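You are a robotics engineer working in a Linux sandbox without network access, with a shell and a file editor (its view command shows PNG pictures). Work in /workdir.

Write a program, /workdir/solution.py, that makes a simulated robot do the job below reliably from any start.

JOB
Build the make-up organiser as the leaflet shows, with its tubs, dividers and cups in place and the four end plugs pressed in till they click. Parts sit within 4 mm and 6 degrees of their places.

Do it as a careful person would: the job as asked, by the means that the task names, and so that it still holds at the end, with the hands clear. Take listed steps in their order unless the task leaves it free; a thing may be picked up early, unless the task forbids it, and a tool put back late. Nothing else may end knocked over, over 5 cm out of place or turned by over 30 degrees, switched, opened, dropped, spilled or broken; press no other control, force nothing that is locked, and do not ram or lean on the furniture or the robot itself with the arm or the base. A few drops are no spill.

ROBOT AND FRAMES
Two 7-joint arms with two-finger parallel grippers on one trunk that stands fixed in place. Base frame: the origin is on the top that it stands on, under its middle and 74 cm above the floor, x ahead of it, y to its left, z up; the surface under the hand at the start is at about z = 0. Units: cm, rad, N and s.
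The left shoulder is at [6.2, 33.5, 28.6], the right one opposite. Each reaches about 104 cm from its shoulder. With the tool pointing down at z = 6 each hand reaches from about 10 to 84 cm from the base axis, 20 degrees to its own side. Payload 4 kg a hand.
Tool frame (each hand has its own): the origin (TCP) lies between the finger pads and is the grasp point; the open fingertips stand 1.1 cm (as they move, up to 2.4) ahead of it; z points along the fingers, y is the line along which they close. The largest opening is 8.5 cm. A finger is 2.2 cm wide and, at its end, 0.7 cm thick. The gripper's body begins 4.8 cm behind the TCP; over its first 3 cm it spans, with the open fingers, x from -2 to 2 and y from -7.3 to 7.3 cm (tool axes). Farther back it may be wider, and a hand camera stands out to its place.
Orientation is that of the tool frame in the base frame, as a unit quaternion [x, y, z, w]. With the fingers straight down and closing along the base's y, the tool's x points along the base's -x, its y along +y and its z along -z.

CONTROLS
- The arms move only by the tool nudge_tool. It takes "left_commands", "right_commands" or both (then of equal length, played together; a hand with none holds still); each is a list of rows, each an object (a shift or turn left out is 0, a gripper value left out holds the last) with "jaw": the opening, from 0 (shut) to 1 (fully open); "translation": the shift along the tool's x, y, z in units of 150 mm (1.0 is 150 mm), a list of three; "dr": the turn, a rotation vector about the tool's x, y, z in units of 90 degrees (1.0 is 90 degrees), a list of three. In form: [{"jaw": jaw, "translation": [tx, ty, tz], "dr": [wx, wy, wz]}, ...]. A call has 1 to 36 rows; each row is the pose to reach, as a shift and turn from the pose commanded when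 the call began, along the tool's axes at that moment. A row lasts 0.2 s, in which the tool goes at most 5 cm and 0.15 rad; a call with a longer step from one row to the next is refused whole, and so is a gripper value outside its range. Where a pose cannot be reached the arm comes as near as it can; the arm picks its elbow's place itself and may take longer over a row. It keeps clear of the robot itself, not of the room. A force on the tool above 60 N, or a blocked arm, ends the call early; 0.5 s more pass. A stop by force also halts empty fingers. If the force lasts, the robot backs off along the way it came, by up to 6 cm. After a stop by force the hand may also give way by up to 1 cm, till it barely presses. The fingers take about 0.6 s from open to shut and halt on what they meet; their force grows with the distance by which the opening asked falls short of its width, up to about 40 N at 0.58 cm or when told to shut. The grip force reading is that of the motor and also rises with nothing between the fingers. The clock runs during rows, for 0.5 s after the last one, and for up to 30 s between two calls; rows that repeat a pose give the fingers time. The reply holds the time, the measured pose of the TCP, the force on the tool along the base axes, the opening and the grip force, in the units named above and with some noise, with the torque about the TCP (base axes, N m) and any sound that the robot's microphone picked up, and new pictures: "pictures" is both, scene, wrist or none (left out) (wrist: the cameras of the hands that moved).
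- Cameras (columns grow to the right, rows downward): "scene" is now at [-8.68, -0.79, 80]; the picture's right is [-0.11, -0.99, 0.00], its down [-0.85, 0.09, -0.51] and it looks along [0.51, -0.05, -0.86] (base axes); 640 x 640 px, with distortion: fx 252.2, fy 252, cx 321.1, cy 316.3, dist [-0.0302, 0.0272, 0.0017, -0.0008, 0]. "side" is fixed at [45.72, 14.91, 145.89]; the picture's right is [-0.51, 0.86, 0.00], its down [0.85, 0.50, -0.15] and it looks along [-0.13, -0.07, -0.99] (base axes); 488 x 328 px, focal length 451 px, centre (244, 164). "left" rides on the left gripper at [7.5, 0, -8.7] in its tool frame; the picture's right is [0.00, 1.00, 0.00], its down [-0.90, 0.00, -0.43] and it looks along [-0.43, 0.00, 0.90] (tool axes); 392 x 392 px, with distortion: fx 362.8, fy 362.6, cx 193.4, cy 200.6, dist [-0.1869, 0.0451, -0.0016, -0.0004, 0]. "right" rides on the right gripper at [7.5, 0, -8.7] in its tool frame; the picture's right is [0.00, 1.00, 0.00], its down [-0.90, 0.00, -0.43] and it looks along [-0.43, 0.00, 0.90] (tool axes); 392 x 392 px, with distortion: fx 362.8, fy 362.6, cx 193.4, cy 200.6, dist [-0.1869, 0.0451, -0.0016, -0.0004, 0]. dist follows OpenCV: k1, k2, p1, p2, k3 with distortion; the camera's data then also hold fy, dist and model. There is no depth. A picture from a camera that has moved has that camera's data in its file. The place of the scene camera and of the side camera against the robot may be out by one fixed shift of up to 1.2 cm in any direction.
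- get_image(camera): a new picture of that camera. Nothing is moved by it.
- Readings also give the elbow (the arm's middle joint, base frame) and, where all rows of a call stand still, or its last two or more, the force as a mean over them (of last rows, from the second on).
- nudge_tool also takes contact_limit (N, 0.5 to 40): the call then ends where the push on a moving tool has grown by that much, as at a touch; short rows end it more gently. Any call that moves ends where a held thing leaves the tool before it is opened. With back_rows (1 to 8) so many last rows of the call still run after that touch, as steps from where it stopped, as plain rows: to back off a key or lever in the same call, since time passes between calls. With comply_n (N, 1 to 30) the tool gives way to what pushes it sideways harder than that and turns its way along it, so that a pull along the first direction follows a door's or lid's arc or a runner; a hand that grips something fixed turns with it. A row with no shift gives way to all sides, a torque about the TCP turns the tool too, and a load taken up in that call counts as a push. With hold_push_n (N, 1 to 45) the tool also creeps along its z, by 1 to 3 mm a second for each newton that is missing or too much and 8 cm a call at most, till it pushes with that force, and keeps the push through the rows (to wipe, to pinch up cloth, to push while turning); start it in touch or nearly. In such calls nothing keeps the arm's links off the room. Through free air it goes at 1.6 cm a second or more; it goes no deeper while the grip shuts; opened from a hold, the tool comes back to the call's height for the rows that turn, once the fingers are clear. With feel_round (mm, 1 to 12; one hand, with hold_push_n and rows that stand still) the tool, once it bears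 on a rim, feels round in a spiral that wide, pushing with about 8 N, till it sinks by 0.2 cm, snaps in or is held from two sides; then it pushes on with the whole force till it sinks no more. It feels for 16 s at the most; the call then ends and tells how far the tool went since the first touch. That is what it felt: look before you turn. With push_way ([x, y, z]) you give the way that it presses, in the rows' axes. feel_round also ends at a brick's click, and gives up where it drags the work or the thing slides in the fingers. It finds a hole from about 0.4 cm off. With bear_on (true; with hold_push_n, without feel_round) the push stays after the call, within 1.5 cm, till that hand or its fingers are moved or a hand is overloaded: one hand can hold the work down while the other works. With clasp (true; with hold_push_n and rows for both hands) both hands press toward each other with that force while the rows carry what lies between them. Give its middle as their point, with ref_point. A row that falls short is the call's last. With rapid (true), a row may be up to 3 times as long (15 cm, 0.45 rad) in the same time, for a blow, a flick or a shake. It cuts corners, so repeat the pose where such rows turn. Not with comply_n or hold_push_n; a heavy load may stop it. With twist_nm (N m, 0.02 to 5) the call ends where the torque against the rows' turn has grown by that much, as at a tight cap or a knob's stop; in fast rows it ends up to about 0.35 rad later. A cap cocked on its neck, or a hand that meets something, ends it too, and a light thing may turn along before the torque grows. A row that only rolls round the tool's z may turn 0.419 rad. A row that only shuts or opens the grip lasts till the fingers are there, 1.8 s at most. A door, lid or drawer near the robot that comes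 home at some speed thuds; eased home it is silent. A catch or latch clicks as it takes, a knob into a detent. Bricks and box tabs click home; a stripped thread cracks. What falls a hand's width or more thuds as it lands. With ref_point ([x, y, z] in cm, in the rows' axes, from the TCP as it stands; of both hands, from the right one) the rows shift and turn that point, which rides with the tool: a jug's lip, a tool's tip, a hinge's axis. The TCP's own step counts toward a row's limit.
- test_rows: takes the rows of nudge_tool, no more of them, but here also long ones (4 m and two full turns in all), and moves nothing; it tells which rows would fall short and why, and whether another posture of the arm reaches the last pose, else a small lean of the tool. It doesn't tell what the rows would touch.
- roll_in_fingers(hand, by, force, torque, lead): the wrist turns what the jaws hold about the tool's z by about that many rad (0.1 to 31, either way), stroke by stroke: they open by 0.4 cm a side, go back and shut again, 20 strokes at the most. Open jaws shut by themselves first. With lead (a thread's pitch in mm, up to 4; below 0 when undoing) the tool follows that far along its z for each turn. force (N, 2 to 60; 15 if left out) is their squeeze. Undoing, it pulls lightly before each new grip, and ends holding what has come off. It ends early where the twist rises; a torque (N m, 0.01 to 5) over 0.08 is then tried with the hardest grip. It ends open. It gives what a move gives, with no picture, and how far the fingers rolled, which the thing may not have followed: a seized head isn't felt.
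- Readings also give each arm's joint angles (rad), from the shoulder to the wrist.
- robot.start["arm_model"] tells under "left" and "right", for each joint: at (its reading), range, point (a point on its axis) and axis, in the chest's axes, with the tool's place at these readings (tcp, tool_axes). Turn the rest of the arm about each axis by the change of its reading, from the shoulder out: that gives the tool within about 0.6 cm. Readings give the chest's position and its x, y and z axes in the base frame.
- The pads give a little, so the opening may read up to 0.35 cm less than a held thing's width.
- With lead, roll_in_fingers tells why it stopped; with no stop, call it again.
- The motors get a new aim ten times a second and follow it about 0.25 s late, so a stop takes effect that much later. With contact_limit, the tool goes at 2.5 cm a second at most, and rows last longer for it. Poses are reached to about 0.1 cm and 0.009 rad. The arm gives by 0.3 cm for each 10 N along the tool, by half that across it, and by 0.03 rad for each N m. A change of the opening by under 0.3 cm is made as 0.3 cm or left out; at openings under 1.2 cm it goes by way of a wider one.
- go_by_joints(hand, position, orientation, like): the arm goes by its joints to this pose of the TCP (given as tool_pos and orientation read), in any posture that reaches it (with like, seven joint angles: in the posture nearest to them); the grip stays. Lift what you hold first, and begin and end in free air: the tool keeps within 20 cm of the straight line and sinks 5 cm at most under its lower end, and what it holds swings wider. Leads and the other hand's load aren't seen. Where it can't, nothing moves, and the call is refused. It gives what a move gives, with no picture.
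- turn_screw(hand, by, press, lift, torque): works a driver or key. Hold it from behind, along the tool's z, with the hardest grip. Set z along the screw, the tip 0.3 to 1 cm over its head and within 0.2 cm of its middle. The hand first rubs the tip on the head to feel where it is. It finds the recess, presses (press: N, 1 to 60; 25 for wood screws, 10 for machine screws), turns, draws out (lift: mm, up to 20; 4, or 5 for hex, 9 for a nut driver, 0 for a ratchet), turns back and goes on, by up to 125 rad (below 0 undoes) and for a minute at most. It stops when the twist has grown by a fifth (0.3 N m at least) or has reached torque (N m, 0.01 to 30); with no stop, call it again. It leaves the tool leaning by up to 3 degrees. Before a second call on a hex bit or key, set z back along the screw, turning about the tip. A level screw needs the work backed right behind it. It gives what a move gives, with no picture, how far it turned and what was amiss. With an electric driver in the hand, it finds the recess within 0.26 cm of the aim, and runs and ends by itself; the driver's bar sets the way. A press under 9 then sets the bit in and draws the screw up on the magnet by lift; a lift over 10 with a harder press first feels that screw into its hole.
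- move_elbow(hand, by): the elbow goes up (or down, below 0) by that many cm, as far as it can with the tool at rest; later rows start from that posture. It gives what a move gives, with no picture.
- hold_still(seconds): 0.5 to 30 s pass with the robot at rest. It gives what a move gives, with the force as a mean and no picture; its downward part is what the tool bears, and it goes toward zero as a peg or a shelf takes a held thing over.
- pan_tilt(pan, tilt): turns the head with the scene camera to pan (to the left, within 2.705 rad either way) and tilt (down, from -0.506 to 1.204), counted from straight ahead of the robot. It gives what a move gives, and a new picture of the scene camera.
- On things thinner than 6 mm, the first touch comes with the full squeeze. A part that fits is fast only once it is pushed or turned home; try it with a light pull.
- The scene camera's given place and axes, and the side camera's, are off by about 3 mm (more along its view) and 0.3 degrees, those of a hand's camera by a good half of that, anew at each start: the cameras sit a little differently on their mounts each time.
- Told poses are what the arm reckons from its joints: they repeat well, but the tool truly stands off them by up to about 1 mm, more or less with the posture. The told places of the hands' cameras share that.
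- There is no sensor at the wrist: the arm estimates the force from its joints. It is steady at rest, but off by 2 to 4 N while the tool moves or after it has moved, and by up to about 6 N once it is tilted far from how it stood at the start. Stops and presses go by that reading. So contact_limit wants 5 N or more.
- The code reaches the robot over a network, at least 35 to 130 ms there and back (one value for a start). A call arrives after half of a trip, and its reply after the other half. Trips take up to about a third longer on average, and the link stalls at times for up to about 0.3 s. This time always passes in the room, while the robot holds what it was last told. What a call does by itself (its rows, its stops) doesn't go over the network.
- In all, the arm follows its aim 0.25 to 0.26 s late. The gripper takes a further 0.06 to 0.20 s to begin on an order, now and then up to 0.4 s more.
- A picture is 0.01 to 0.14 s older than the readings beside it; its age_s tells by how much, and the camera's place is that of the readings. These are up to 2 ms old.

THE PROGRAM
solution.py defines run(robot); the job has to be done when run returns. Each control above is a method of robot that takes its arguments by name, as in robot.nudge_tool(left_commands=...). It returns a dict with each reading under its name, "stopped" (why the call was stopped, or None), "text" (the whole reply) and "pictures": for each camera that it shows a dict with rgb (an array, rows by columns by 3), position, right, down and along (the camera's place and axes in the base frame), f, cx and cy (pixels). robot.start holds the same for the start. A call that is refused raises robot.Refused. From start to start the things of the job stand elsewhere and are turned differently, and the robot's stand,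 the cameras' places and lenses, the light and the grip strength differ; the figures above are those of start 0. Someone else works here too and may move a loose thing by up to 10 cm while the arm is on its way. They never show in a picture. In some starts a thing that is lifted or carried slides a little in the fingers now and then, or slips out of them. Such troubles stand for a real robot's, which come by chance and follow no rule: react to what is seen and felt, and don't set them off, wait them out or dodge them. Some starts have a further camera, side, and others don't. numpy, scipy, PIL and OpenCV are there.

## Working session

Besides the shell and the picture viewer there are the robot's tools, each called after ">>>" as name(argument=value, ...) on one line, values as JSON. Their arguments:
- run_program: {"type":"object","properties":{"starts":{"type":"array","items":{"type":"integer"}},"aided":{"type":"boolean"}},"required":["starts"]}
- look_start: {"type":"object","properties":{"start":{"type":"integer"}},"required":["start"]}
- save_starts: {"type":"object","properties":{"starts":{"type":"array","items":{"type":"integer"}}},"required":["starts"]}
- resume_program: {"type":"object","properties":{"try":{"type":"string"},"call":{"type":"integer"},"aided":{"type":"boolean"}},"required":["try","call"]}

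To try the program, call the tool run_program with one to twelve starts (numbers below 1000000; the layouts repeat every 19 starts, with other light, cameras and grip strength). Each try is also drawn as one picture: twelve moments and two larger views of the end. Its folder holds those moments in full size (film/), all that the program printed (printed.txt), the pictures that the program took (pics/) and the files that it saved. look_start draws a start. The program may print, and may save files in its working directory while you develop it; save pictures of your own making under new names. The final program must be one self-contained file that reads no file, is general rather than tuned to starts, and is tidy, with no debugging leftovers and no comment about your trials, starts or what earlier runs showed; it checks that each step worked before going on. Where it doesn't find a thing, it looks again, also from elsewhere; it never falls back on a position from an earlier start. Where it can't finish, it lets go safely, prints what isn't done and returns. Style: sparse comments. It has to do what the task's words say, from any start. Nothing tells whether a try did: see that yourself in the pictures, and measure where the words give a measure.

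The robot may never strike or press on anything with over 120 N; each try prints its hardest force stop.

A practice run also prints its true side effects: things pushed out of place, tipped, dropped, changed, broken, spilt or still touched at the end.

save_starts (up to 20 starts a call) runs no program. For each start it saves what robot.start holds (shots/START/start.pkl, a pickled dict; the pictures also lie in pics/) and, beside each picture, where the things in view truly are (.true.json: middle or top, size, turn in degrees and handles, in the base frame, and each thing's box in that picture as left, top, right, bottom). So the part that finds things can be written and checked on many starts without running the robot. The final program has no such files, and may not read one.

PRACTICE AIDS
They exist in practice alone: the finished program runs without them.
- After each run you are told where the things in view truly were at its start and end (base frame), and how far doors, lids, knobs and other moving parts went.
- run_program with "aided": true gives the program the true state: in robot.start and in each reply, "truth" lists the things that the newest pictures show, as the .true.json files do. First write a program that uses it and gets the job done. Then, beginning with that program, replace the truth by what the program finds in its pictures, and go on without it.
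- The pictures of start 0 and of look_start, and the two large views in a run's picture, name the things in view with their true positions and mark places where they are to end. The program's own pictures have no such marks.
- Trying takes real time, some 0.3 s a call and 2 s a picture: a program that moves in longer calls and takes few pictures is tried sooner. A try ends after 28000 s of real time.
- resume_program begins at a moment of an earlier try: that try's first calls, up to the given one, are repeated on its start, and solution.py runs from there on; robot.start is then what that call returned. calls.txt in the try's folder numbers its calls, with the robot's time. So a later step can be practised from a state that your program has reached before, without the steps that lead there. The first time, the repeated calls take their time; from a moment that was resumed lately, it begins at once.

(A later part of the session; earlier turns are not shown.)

View /workdir/v/a.png

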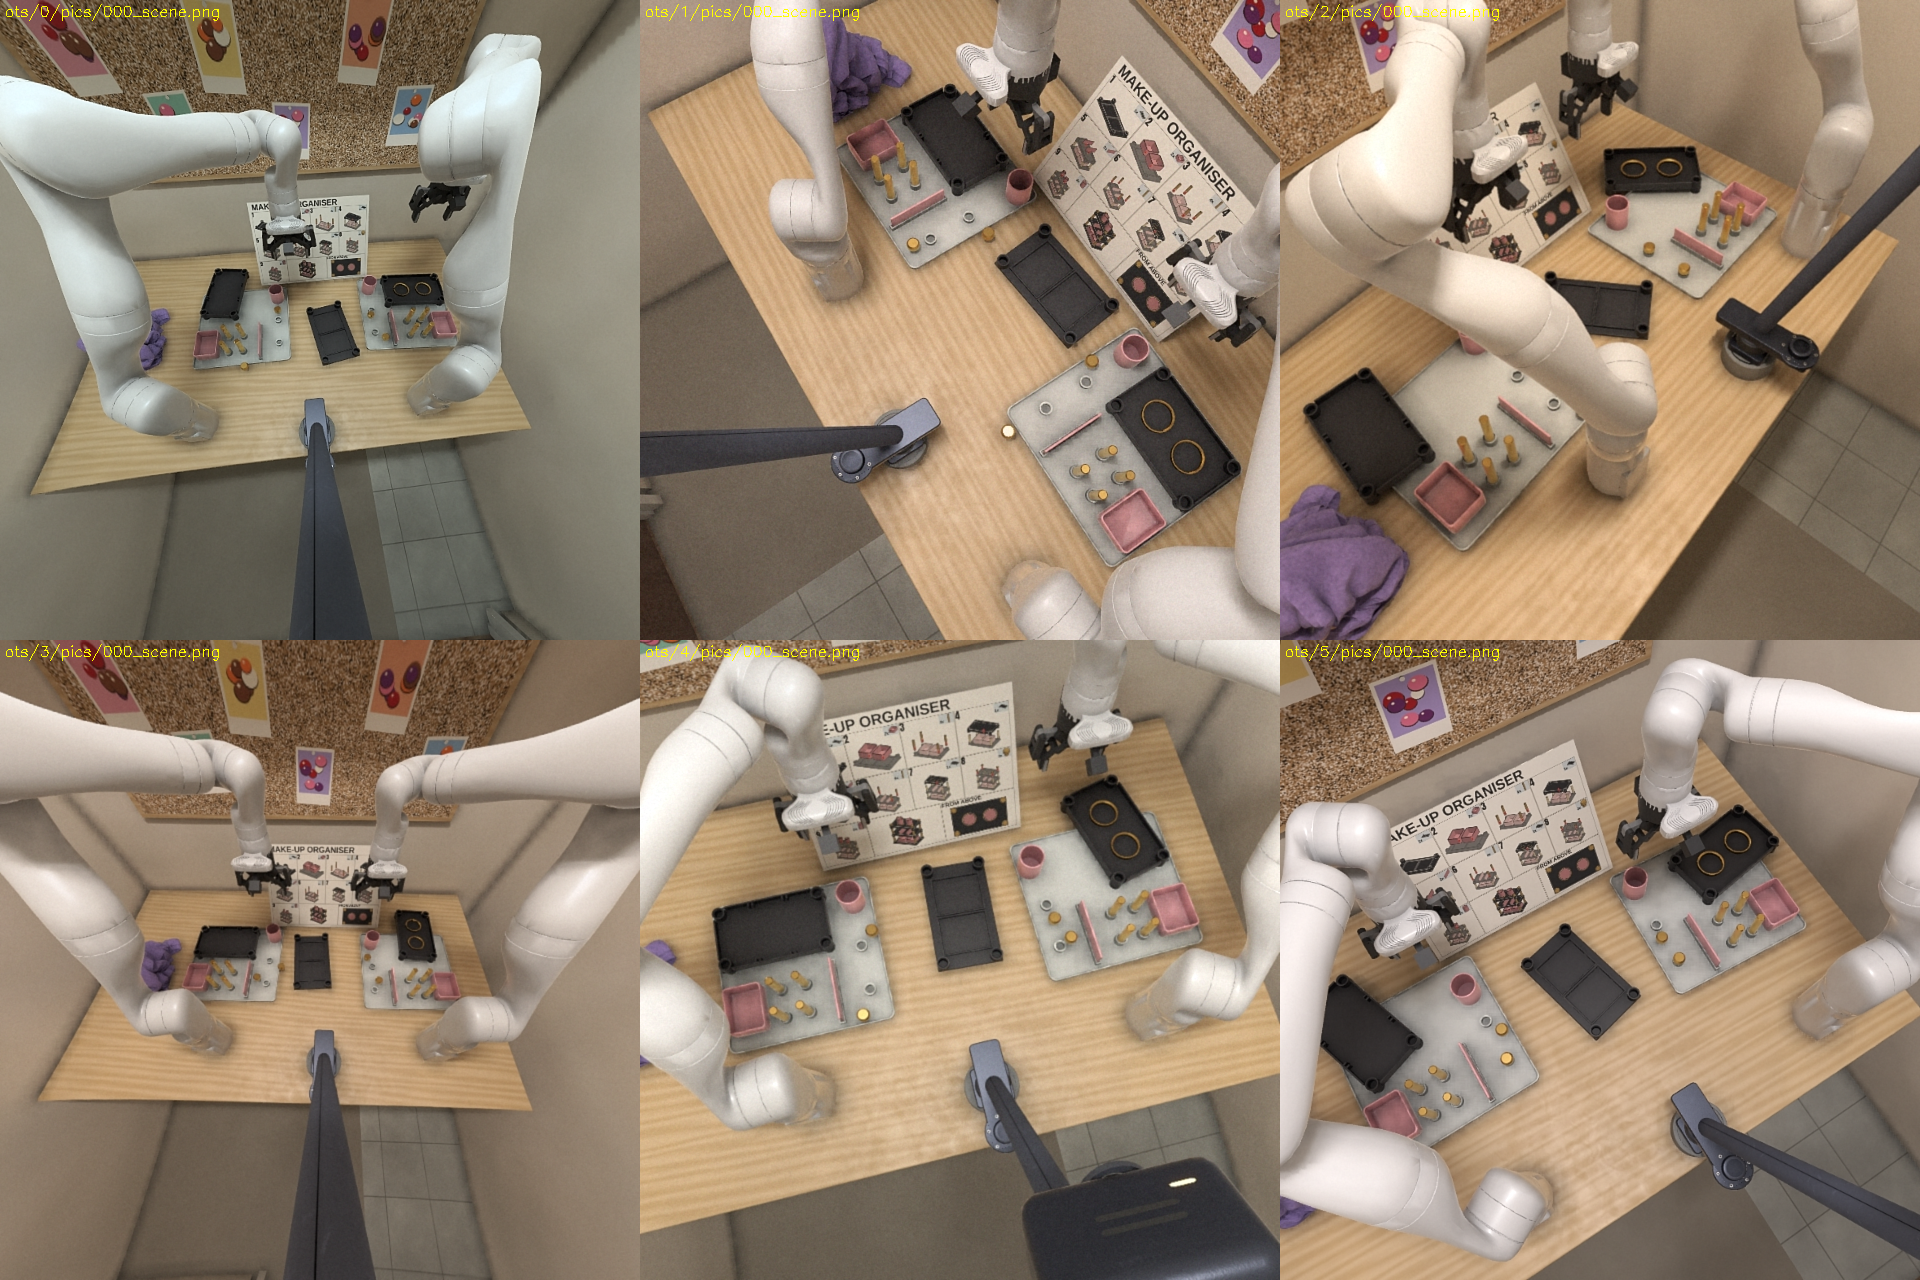

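View /workdir/v/b.png

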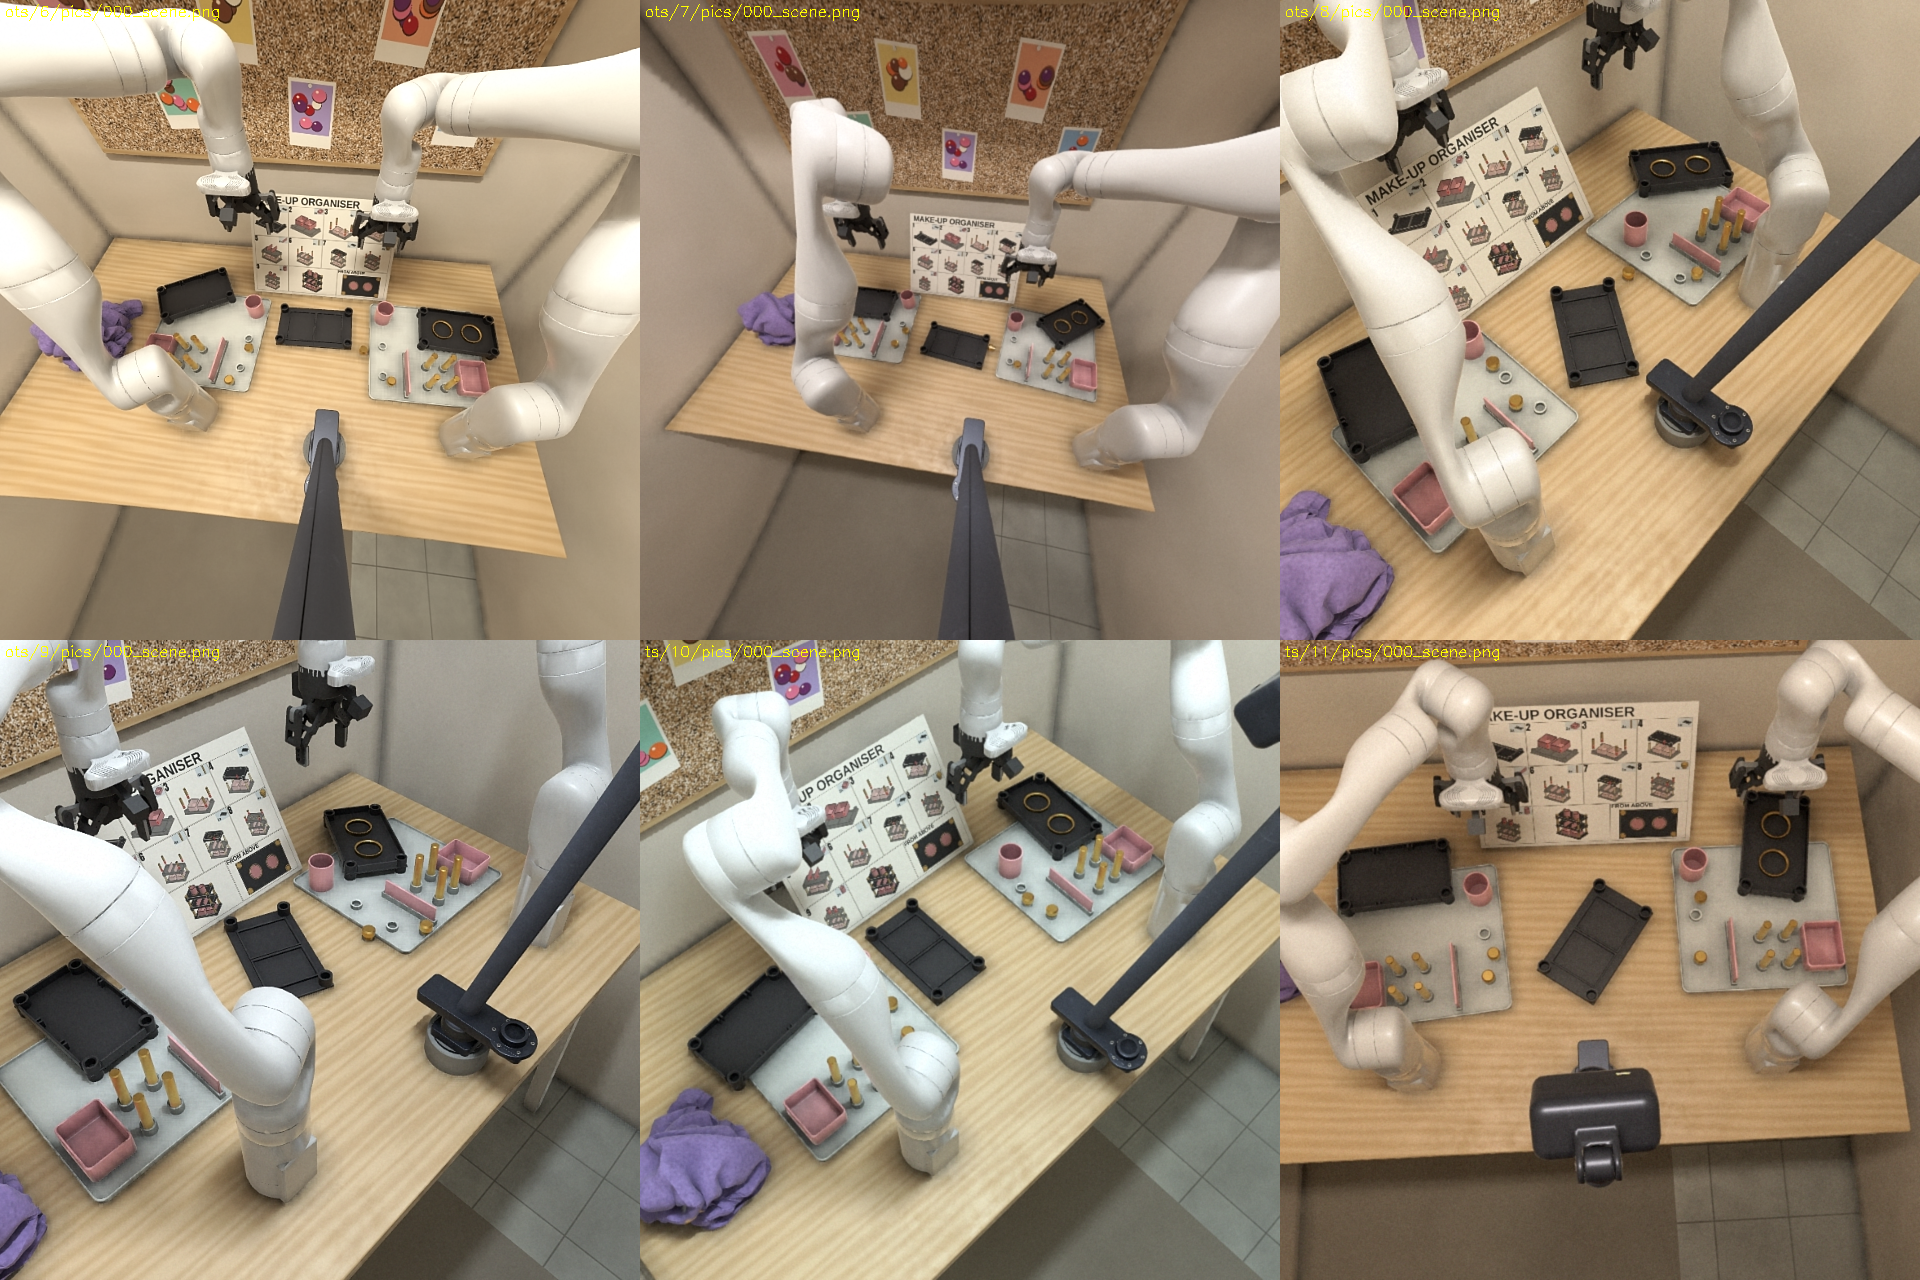

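View /workdir/v/c.png

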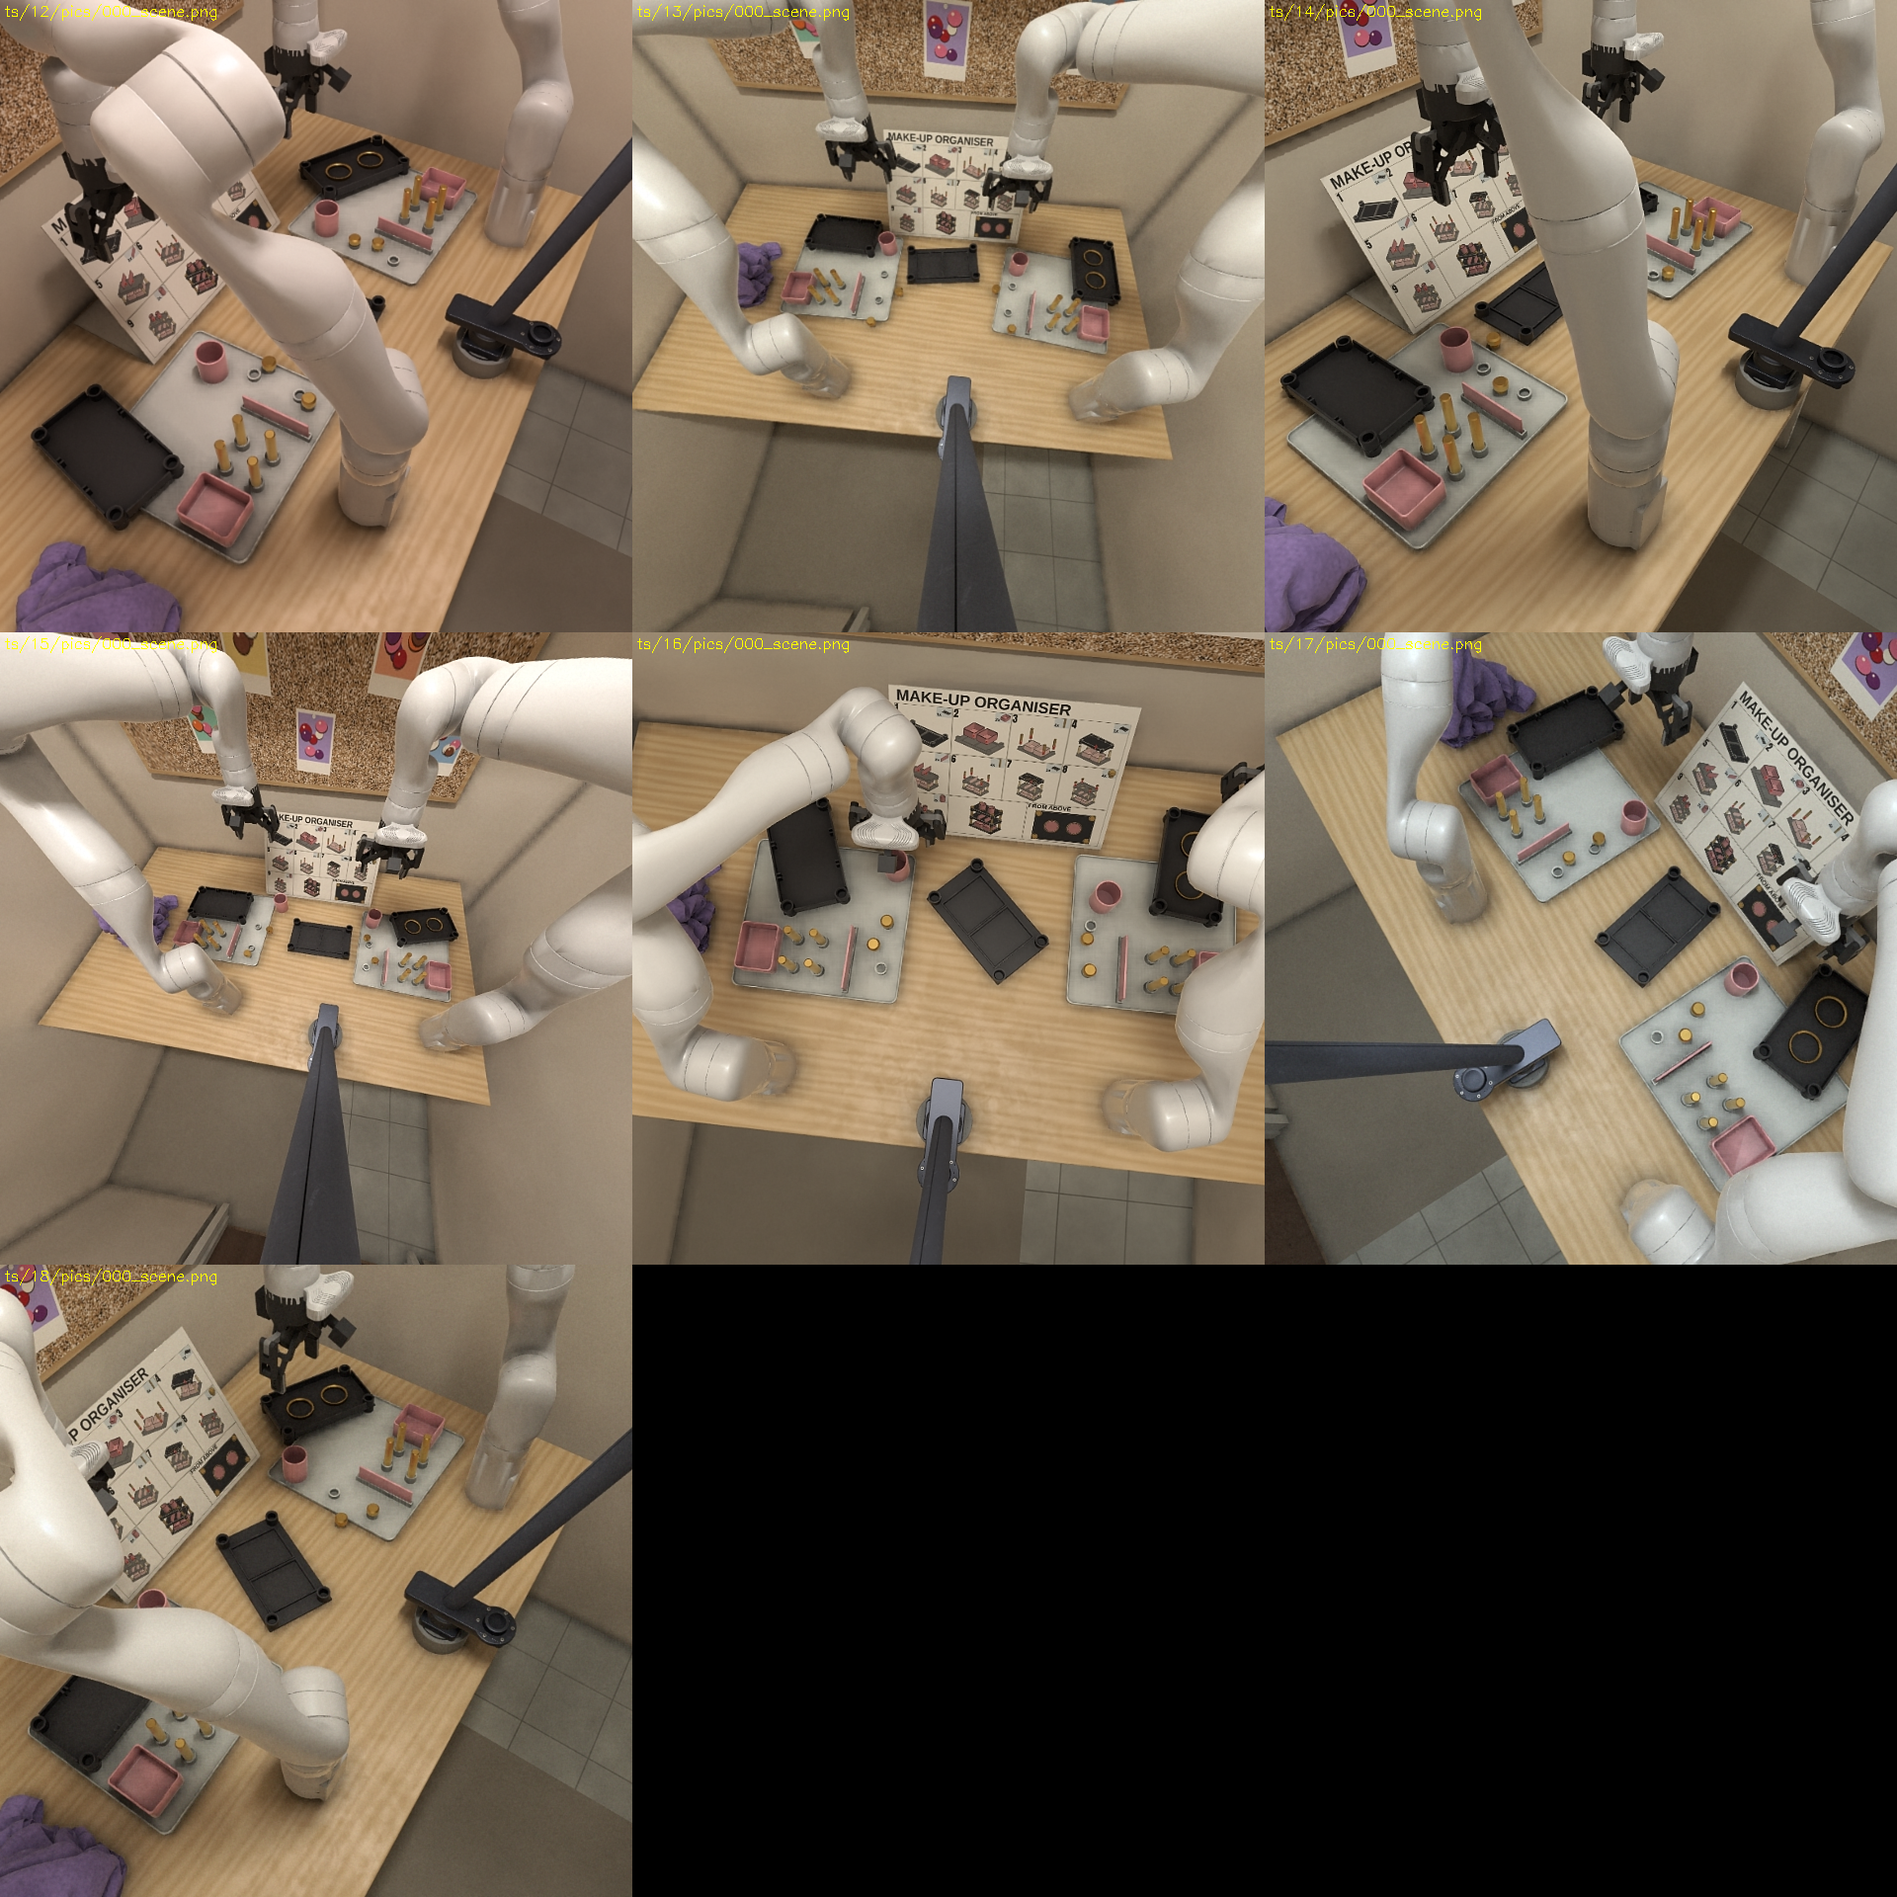

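```bash
cd /workdir; python3 - <<'E'
import json,glob
for s in range(19):
    th=json.load(open(f'shots/{s}/pics/000_scene.true.json'))['things']
    o=[]
    np_=0
    for t in th:
        n=t['name']
        if n=='rack post':
            np_+=1
            if np_ not in (1,5): continue
        o.append('%s(%.0f,%.0f,%.1f,y%.0f%s)'%(n.split()[0][:4] if n!='rack post' else 'post',*t['centre'],t['yaw'],',t%d'%t['tilt'] if t['tilt'] else ''))
    print(s,' '.join(o))
print({k for s in range(19) for t in json.load(open(f'shots/{s}/pics/000_scene.true.json'))['things'] for k in t})
print({(t['name'],tuple(t['size'])) for s in range(19) for t in json.load(open(f'shots/{s}/pics/000_scene.true.json'))['things']})
E
```

```text
0 rack(32,-8,1.3,y10) groo(52,30,2.0,y-8,t1) ring(45,-41,2.2,y-94) post(28,22,4.8,y-90) litt(30,34,2.5,y-90) brus(48,10,3.5,y-90) shel(30,16,2.6,y-90) post(27,-35,4.8,y-93) litt(29,-47,2.5,y-94) brus(48,-24,3.5,y-94)
1 rack(40,9,1.3,y-84) groo(41,46,2.2,y-90) ring(41,-26,2.2,y-90) post(23,42,4.8,y-90) litt(26,54,2.5,y-90) brus(45,29,3.5,y176) shel(26,36,2.6,y-90) post(23,-21,4.8,y-90) litt(26,-33,2.5,y-90) brus(44,-9,3.5,y-90)
2 rack(30,9,1.3,y32) groo(42,55,2.0,y171,t1) ring(44,-29,2.0,y41,t1) post(20,43,4.8,y-91) litt(23,54,2.5,y-91) brus(42,30,3.5,y120) shel(23,37,2.6,y-91) post(19,-21,4.8,y-91) litt(22,-32,2.5,y-91) brus(41,-12,3.5,y77)
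3 rack(34,5,1.3,y4) groo(41,36,2.2,y-90) ring(46,-34,2.0,y-3,t1) post(23,32,4.8,y-90) litt(26,44,2.5,y-90) brus(44,20,3.5,y77) shel(26,26,2.6,y-90) post(22,-29,4.8,y-90) litt(24,-40,2.5,y-90) brus(42,-17,3.5,y-90)
4 rack(34,-2,1.3,y177) groo(39,34,2.2,y-90) ring(44,-37,2.0,y14,t1) post(22,30,4.8,y-90) litt(24,42,2.5,y-90) brus(42,18,3.5,y-90) shel(24,24,2.6,y-90) post(22,-32,4.8,y-88) litt(25,-43,2.5,y-88) brus(41,-18,3.5,y-167)
5 rack(36,4,1.3,y14) groo(49,46,2.0,y20,t1) ring(45,-38,2.0,y100,t1) post(28,36,4.8,y-89) litt(30,48,2.5,y-89) brus(46,24,3.5,y-10) shel(31,30,2.6,y-89) post(27,-27,4.8,y-93) litt(29,-39,2.5,y-93) brus(48,-16,3.5,y-93)
6 rack(34,6,1.3,y-89) groo(41,44,2.0,y118,t3) ring(35,-36,2.0,y-93,t1) post(17,37,4.8,y-92) litt(21,48,2.5,y-92) brus(37,24,3.5,y-92) shel(20,31,2.6,y-92) post(18,-26,4.8,y-90) litt(21,-38,2.5,y-90) brus(38,-14,3.5,y-90)
7 rack(33,9,1.3,y-98) groo(46,46,2.2,y-90) ring(48,-31,2.0,y127,t1) post(28,42,4.8,y-90) litt(31,54,2.5,y-90) brus(48,30,3.5,y-90) shel(31,36,2.6,y-90) post(26,-21,4.8,y-97) litt(28,-33,2.5,y-97) brus(44,-11,3.5,y-36)
8 rack(24,-3,1.3,y145) groo(44,34,2.0,y-17,t1) ring(40,-49,2.0,y-127,t1) post(18,27,4.8,y-90) litt(21,39,2.5,y-90) brus(38,15,3.5,y-90) shel(21,22,2.6,y-90) post(18,-36,4.8,y-90) litt(21,-48,2.5,y-90) brus(34,-27,3.5,y28)
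9 rack(36,6,1.3,y158) groo(47,38,2.0,y-177,t1) ring(46,-30,2.0,y-34,t1) post(23,37,4.8,y-90) litt(26,49,2.5,y-90) brus(44,25,3.5,y-90) shel(26,32,2.6,y-90) post(23,-26,4.8,y-90) litt(26,-38,2.5,y-90) brus(44,-14,3.5,y-90)
10 rack(36,7,1.3,y-1) groo(44,41,2.0,y-82,t1) ring(44,-37,2.0,y-8,t1) post(20,32,4.8,y-91) litt(23,43,2.5,y-91) brus(40,20,3.5,y-91) shel(23,26,2.6,y-91) post(22,-30,4.8,y-93) litt(25,-41,2.5,y-93) brus(39,-20,3.5,y-152)
11 rack(28,-1,1.3,y145) groo(43,37,2.0,y-85,t3) ring(46,-38,2.0,y170,t1) post(19,31,4.8,y-85) litt(21,43,2.5,y-85) brus(39,21,3.5,y-115) shel(22,26,2.6,y-85) post(22,-33,4.8,y-90) litt(25,-45,2.5,y-90) brus(42,-21,3.5,y-90)
12 rack(30,5,1.3,y-177) groo(45,47,2.0,y167,t1) ring(42,-34,2.0,y59,t3) post(22,35,4.8,y-89) litt(24,46,2.5,y-89) brus(39,26,3.5,y90) shel(25,29,2.6,y-89) post(20,-25,4.8,y-93) litt(22,-36,2.5,y-93) brus(39,-15,3.5,y16)
13 rack(44,8,1.3,y-83) groo(52,40,2.0,y-93,t3) ring(46,-38,2.0,y-2,t1) post(28,37,4.8,y-90) litt(31,49,2.5,y-90) brus(48,25,3.5,y-90) shel(31,32,2.6,y-90) post(26,-24,4.8,y-98) litt(27,-36,2.5,y-98) brus(45,-15,3.5,y73)
14 rack(44,6,1.3,y-90) groo(51,42,2.0,y-179,t1) ring(53,-29,2.0,y-9,t1) post(28,37,4.8,y-90) litt(31,49,2.5,y-90) brus(44,26,3.5,y-17) shel(31,32,2.6,y-90) post(27,-24,4.8,y-95) litt(29,-36,2.5,y-95) brus(48,-17,3.5,y169)
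15 rack(33,6,1.3,y-90) groo(41,46,2.2,y-90) ring(43,-30,2.0,y-73,t1) post(23,42,4.8,y-90) litt(26,54,2.5,y-90) brus(44,24,3.0,y-67) shel(26,36,2.6,y-90) post(22,-23,4.8,y-93) litt(24,-34,2.5,y-93) brus(43,-12,3.5,y-93)
16 rack(38,-4,1.3,y45) groo(47,32,2.0,y-160,t1) ring(53,-43,2.0,y173,t1) post(25,27,4.8,y-91) litt(28,38,2.5,y-91) brus(46,14,3.5,y-136) shel(28,21,2.6,y-91) post(28,-36,4.8,y-90) litt(31,-48,2.5,y-90) brus(44,-26,3.5,y130)
17 rack(35,8,1.3,y12) groo(43,55,2.0,y179,t1) ring(48,-24,2.0,y17,t1) post(22,40,4.8,y-87) litt(24,52,2.5,y-87) brus(43,29,3.5,y-87) shel(25,34,2.6,y-87) post(21,-22,4.8,y-89) litt(24,-33,2.5,y-89) brus(42,-9,3.5,y-89)
18 rack(32,6,1.3,y153) groo(41,42,2.2,y-90) ring(47,-33,2.0,y61,t1) post(23,37,4.8,y-90) litt(26,49,2.5,y-90) brus(44,25,3.5,y-90) shel(26,32,2.6,y-90) post(20,-27,4.8,y-91) litt(25,-39,2.5,y-89) brus(41,-15,3.5,y-91)
{'size', 'box', 'tilt', 'name', 'foot_top_z', 'yaw', 'centre'}
{('rack base', (22.0, 13.1, 2.6)), ('ringed shelf', (22.0, 13.1, 3.4)), ('shelf divider', (0.4, 12.1, 4.2)), ('grooved shelf', (22.0, 13.1, 3.4)), ('brush cup', (5.0, 5.0, 6.0)), ('little tub', (7.2, 9.0, 4.0)), ('rack post', (1.6, 1.6, 8.5))}
```

```bash
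cd /workdir; cat > exlib.py <<'E'
import numpy as np, cv2, pickle, time
from scipy.spatial.transform import Rotation as Rot
np.set_printoptions(precision=2,suppress=True,linewidth=200)
def down(yaw=0.0,pitch=0.0):
    R=np.array([[-1.,0,0],[0,1,0],[0,0,-1]])
    return Rot.from_euler('z',yaw,degrees=True).as_matrix()@Rot.from_euler('y',-pitch,degrees=True).as_matrix()@R
class Ex:
    def __init__(s,robot):
        s.r=robot; s.last=robot.start; s.n=0
    def pose(s,h):
        return np.array(s.last[h+'_tool_pos']),Rot.from_quat(s.last[h+'_orientation']).as_matrix()
    def go(s,h,p=None,R=None,jaw=None,step=4.0,hold=0,**kw):
        p0,R0=s.pose(h)
        p=p0 if p is None else np.array(p,float); R=R0 if R is None else R
        d=R0.T@(p-p0); w=Rot.from_matrix(R0.T@R).as_rotvec()
        n=max(1,int(np.ceil(max(np.linalg.norm(d)/step,np.linalg.norm(w)/0.14))))
        rows=[]
        for i in list(range(1,n+1))+[n]*hold:
            r={'translation':list(d*i/n/15),'dr':list(w*i/n/(np.pi/2))}
            if jaw is not None: r['jaw']=jaw
            rows.append(r)
        s.last=s.r.nudge_tool(**{h+'_commands':rows},**kw)
        q,Q=s.pose(h)
        print(h,'go',p,'got',q,'ang %.2f'%np.degrees(Rot.from_matrix(Q.T@R).magnitude()),'F',s.last[h+'_ft_force'],'gap',s.last[h+'_finger_gap'],s.last[h+'_finger_force'],'stop',s.last['stopped'],'t',s.last['t'])
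        return s.last
    def pic(s,c,name=None):
        r=s.r.get_image(camera=c); p=r['pictures'][c]
        s.n+=1
        pickle.dump((p,s.last if False else {k:v for k,v in s.last.items() if k!='pictures'},r.get('truth')),open(f'x{s.n:02d}_{name or c}.pkl','wb'))
        return r
    def cam_to(s,h,target,dist,yaw=0,pitch=0):
        R=down(yaw,pitch); a=R@np.array([-.431,0,.902])
        c=np.array(target)-a*dist
        return s.go(h,c-R@np.array([7.5,0,-8.7]),R)
E
cat exlib.py > solution.py; cat >> solution.py <<'E'
def run(robot):
    e=Ex(robot)
    print(robot.start.keys()); print(robot.start.get('truth'))
    print([a for a in dir(robot) if not a.startswith('_')])
    e.go('left',[35,-6,28],down(0,0)); print(e.last['text'])
    e.cam_to('left',[60,-6,10],42,0,25); r=e.pic('left'); print(r['text'], r.keys())
    for y in (4,-6,-16):
        e.cam_to('left',[62,y,16],24,0,25); e.pic('left')
        e.cam_to('left',[58,y,7],24,0,20); e.pic('left')
    e.go('left',[35,-6,28],down(0,0))
    e.cam_to('left',[31.6,-8.3,1],30,0,0); e.pic('left')
    e.cam_to('left',[31.6,-8.3,1],30,0,-25); e.pic('left')
    e.cam_to('left',[38,-3,1],17,0,0); e.pic('left')
    e.go('left',[35,10,22],down(0,0))
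    e.cam_to('left',[36,10,1],20,0,0); e.pic('left')
    e.cam_to('left',[28,16,1],24,0,0); e.pic('left')
    e.cam_to('left',[30,25,4],24,0,0); e.pic('left')
    e.cam_to('left',[30,33,3],24,0,0); e.pic('left')
    e.cam_to('left',[51,29.5,3],30,0,0); e.pic('left')
    e.cam_to('left',[51,29.5,3],24,-90,15); e.pic('left')
    e.cam_to('right',[45,-40,3],28,0,0); e.pic('right')
    e.cam_to('right',[45,-36,3],20,0,15); e.pic('right')
    e.cam_to('right',[30,-26,3],28,0,0); e.pic('right')
E
```

```text
(no output)
```

>>> run_program(starts=[0], aided=true)

```text
start 0: the program ran to its end; ended at 39 s after 41 calls; force stops 0; side effects: none; picture: runs/003_start0/film.png
truly, at the start (base frame, cm): rack base middle [31.6, -8.3, 1.3], turned 10.0 degrees; grooved shelf middle [51.6, 29.5, 2.0], turned -8.0 degrees; ringed shelf middle [45.4, -40.7, 2.2], turned -94.0 degrees; rack post middle [27.5, 22.1, 4.8], turned -90.0 degrees; rack post middle [27.5, 26.9, 4.8], turned -90.0 degrees; rack post middle [33.1, 22.2, 4.8], turned -90.0 degrees; rack post middle [33.1, 27.0, 4.8], turned -90.0 degrees; little tub middle [30.2, 33.6, 2.5], turned -90.0 degrees; brush cup middle [47.9, 10.3, 3.5], turned -90.0 degrees; shelf divider middle [30.3, 16.4, 2.6], turned -90.0 degrees; rack post middle [27.3, -35.2, 4.8], turned -93.0 degrees; rack post middle [27.0, -40.0, 4.8], turned -93.0 degrees; rack post middle [32.9, -35.5, 4.8], turned -93.0 degrees; rack post middle [32.6, -40.3, 4.8], turned -93.0 degrees; little tub middle [29.4, -46.8, 2.5], turned -94.0 degrees; brush cup middle [48.3, -24.5, 3.5], turned -94.0 degrees
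truly, at the end (base frame, cm): rack base middle [31.6, -8.3, 1.3], turned 10.0 degrees; grooved shelf middle [51.6, 29.5, 2.0], turned -8.0 degrees; ringed shelf middle [45.4, -40.7, 2.2], turned -94.0 degrees; rack post middle [27.5, 22.1, 4.8], turned -90.0 degrees; rack post middle [27.5, 26.9, 4.8], turned -90.0 degrees; rack post middle [33.1, 22.2, 4.8], turned -90.0 degrees; rack post middle [33.1, 27.0, 4.8], turned -90.0 degrees; little tub middle [30.2, 33.6, 2.5], turned -90.0 degrees; brush cup middle [47.9, 10.3, 3.5], turned -90.0 degrees; shelf divider middle [30.3, 16.4, 2.6], turned -90.0 degrees; rack post middle [27.3, -35.2, 4.8], turned -93.0 degrees; rack post middle [27.0, -40.0, 4.8], turned -93.0 degrees; rack post middle [32.9, -35.5, 4.8], turned -93.0 degrees; rack post middle [32.6, -40.3, 4.8], turned -93.0 degrees; little tub middle [29.4, -46.8, 2.5], turned -94.0 degrees; brush cup middle [48.3, -24.5, 3.5], turned -94.0 degrees
28.58]
chest axes: [[1.0, 0.0, 0.0], [0.0, 1.0, 0.0], [0.0, 0.0, 1.0]]
head pan, tilt: [-0.108, 1.035]
left go [38.06 -6.   31.97] got [37.9  -6.05 32.06] ang 0.17 F [1.9, -0.5, 0.1] gap 8.51 0.1 stop None t 4.2
taken dict_keys(['stopped', 'text', 'taken', 'truth', 'pictures'])
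left go [53.95  4.   26.53] got [53.99  3.95 26.53] ang 0.17 F [1.2, -0.3, -1.2] gap 8.51 0.1 stop None t 6.6
left go [50.9   4.   18.19] got [50.97  4.07 18.22] ang 0.27 F [0.7, 0.5, -1.5] gap 8.51 0.0 stop None t 8.5
left go [53.95 -6.   26.53] got [53.95 -6.05 26.55] ang 0.42 F [1.4, 0.2, -1.2] gap 8.51 0.1 stop None t 9.9
left go [50.9  -6.   18.19] got [50.84 -6.1  18.09] ang 0.35 F [0.2, 0.9, -1.0] gap 8.51 0.0 stop None t 11.1
left go [ 53.95 -16.    26.53] got [ 53.96 -15.87  26.64] ang 0.33 F [1.4, 0.0, -0.3] gap 8.51 0.0 stop None t 12.5
left go [ 50.9  -16.    18.19] got [ 50.94 -16.07  18.24] ang 0.28 F [2.0, -0.6, -1.5] gap 8.51 0.1 stop None t 13.7
left go [35. -6. 28.] got [34.97 -5.88 27.95] ang 0.47 F [0.0, 0.7, -1.6] gap 8.51 0.1 stop None t 15.5
left go [26.17 -8.3  19.36] got [26.19 -8.22 19.31] ang 0.58 F [-0.2, 1.0, -2.4] gap 8.51 0.0 stop None t 16.9
left go [34.44 -8.3  19.93] got [34.45 -8.38 20.12] ang 0.45 F [2.5, 0.7, -1.8] gap 8.51 0.2 stop None t 18.3
left go [38.17 -3.    7.63] got [38.25 -2.86  7.55] ang 0.38 F [1.9, 2.2, 0.6] gap 8.51 0.0 stop None t 19.7
left go [35. 10. 22.] got [34.96  9.96 22.04] ang 0.11 F [1.1, 0.2, -0.1] gap 8.51 0.2 stop None t 21.4
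left go [34.88 10.   10.34] got [34.87 10.04 10.34] ang 0.34 F [1.2, 1.0, -0.7] gap 8.51 0.0 stop None t 22.6
left go [25.16 16.   13.95] got [25.14 15.92 13.85] ang 0.77 F [2.2, 1.9, -2.7] gap 8.51 0.1 stop None t 23.8
left go [27.16 25.   16.95] got [27.16 24.98 16.97] ang 0.28 F [0.3, 1.4, -1.8] gap 8.51 0.1 stop None t 25.0
left go [27.16 33.   15.95] got [27.2  33.08 15.94] ang 0.43 F [0.8, -0.1, -0.8] gap 8.51 0.1 stop None t 29.0
left go [45.57 29.5  21.36] got [45.57 29.39 21.36] ang 0.38 F [0.3, -0.1, -0.6] gap 8.51 0.0 stop None t 30.8
left go [51.   35.6  14.77] got [49.24 33.62 16.93] ang 29.17 F [2.2, 0.9, -1.8] gap 8.51 0.1 stop None t 33.7
right go [ 40.43 -40.    19.56] got [ 40.35 -40.05  19.6 ] ang 0.28 F [1.4, 2.7, 3.0] gap 8.51 0.2 stop None t 35.1
right go [ 41.5  -36.    11.73] got [ 41.54 -36.06  11.7 ] ang 0.29 F [1.1, 0.5, 1.8] gap 8.51 0.1 stop None t 36.4
right go [ 25.43 -26.    19.56] got [ 25.42 -25.94  19.55] ang 0.34 F [1.0, -0.3, 1.9] gap 8.51 0.0 stop None t 38.5
```

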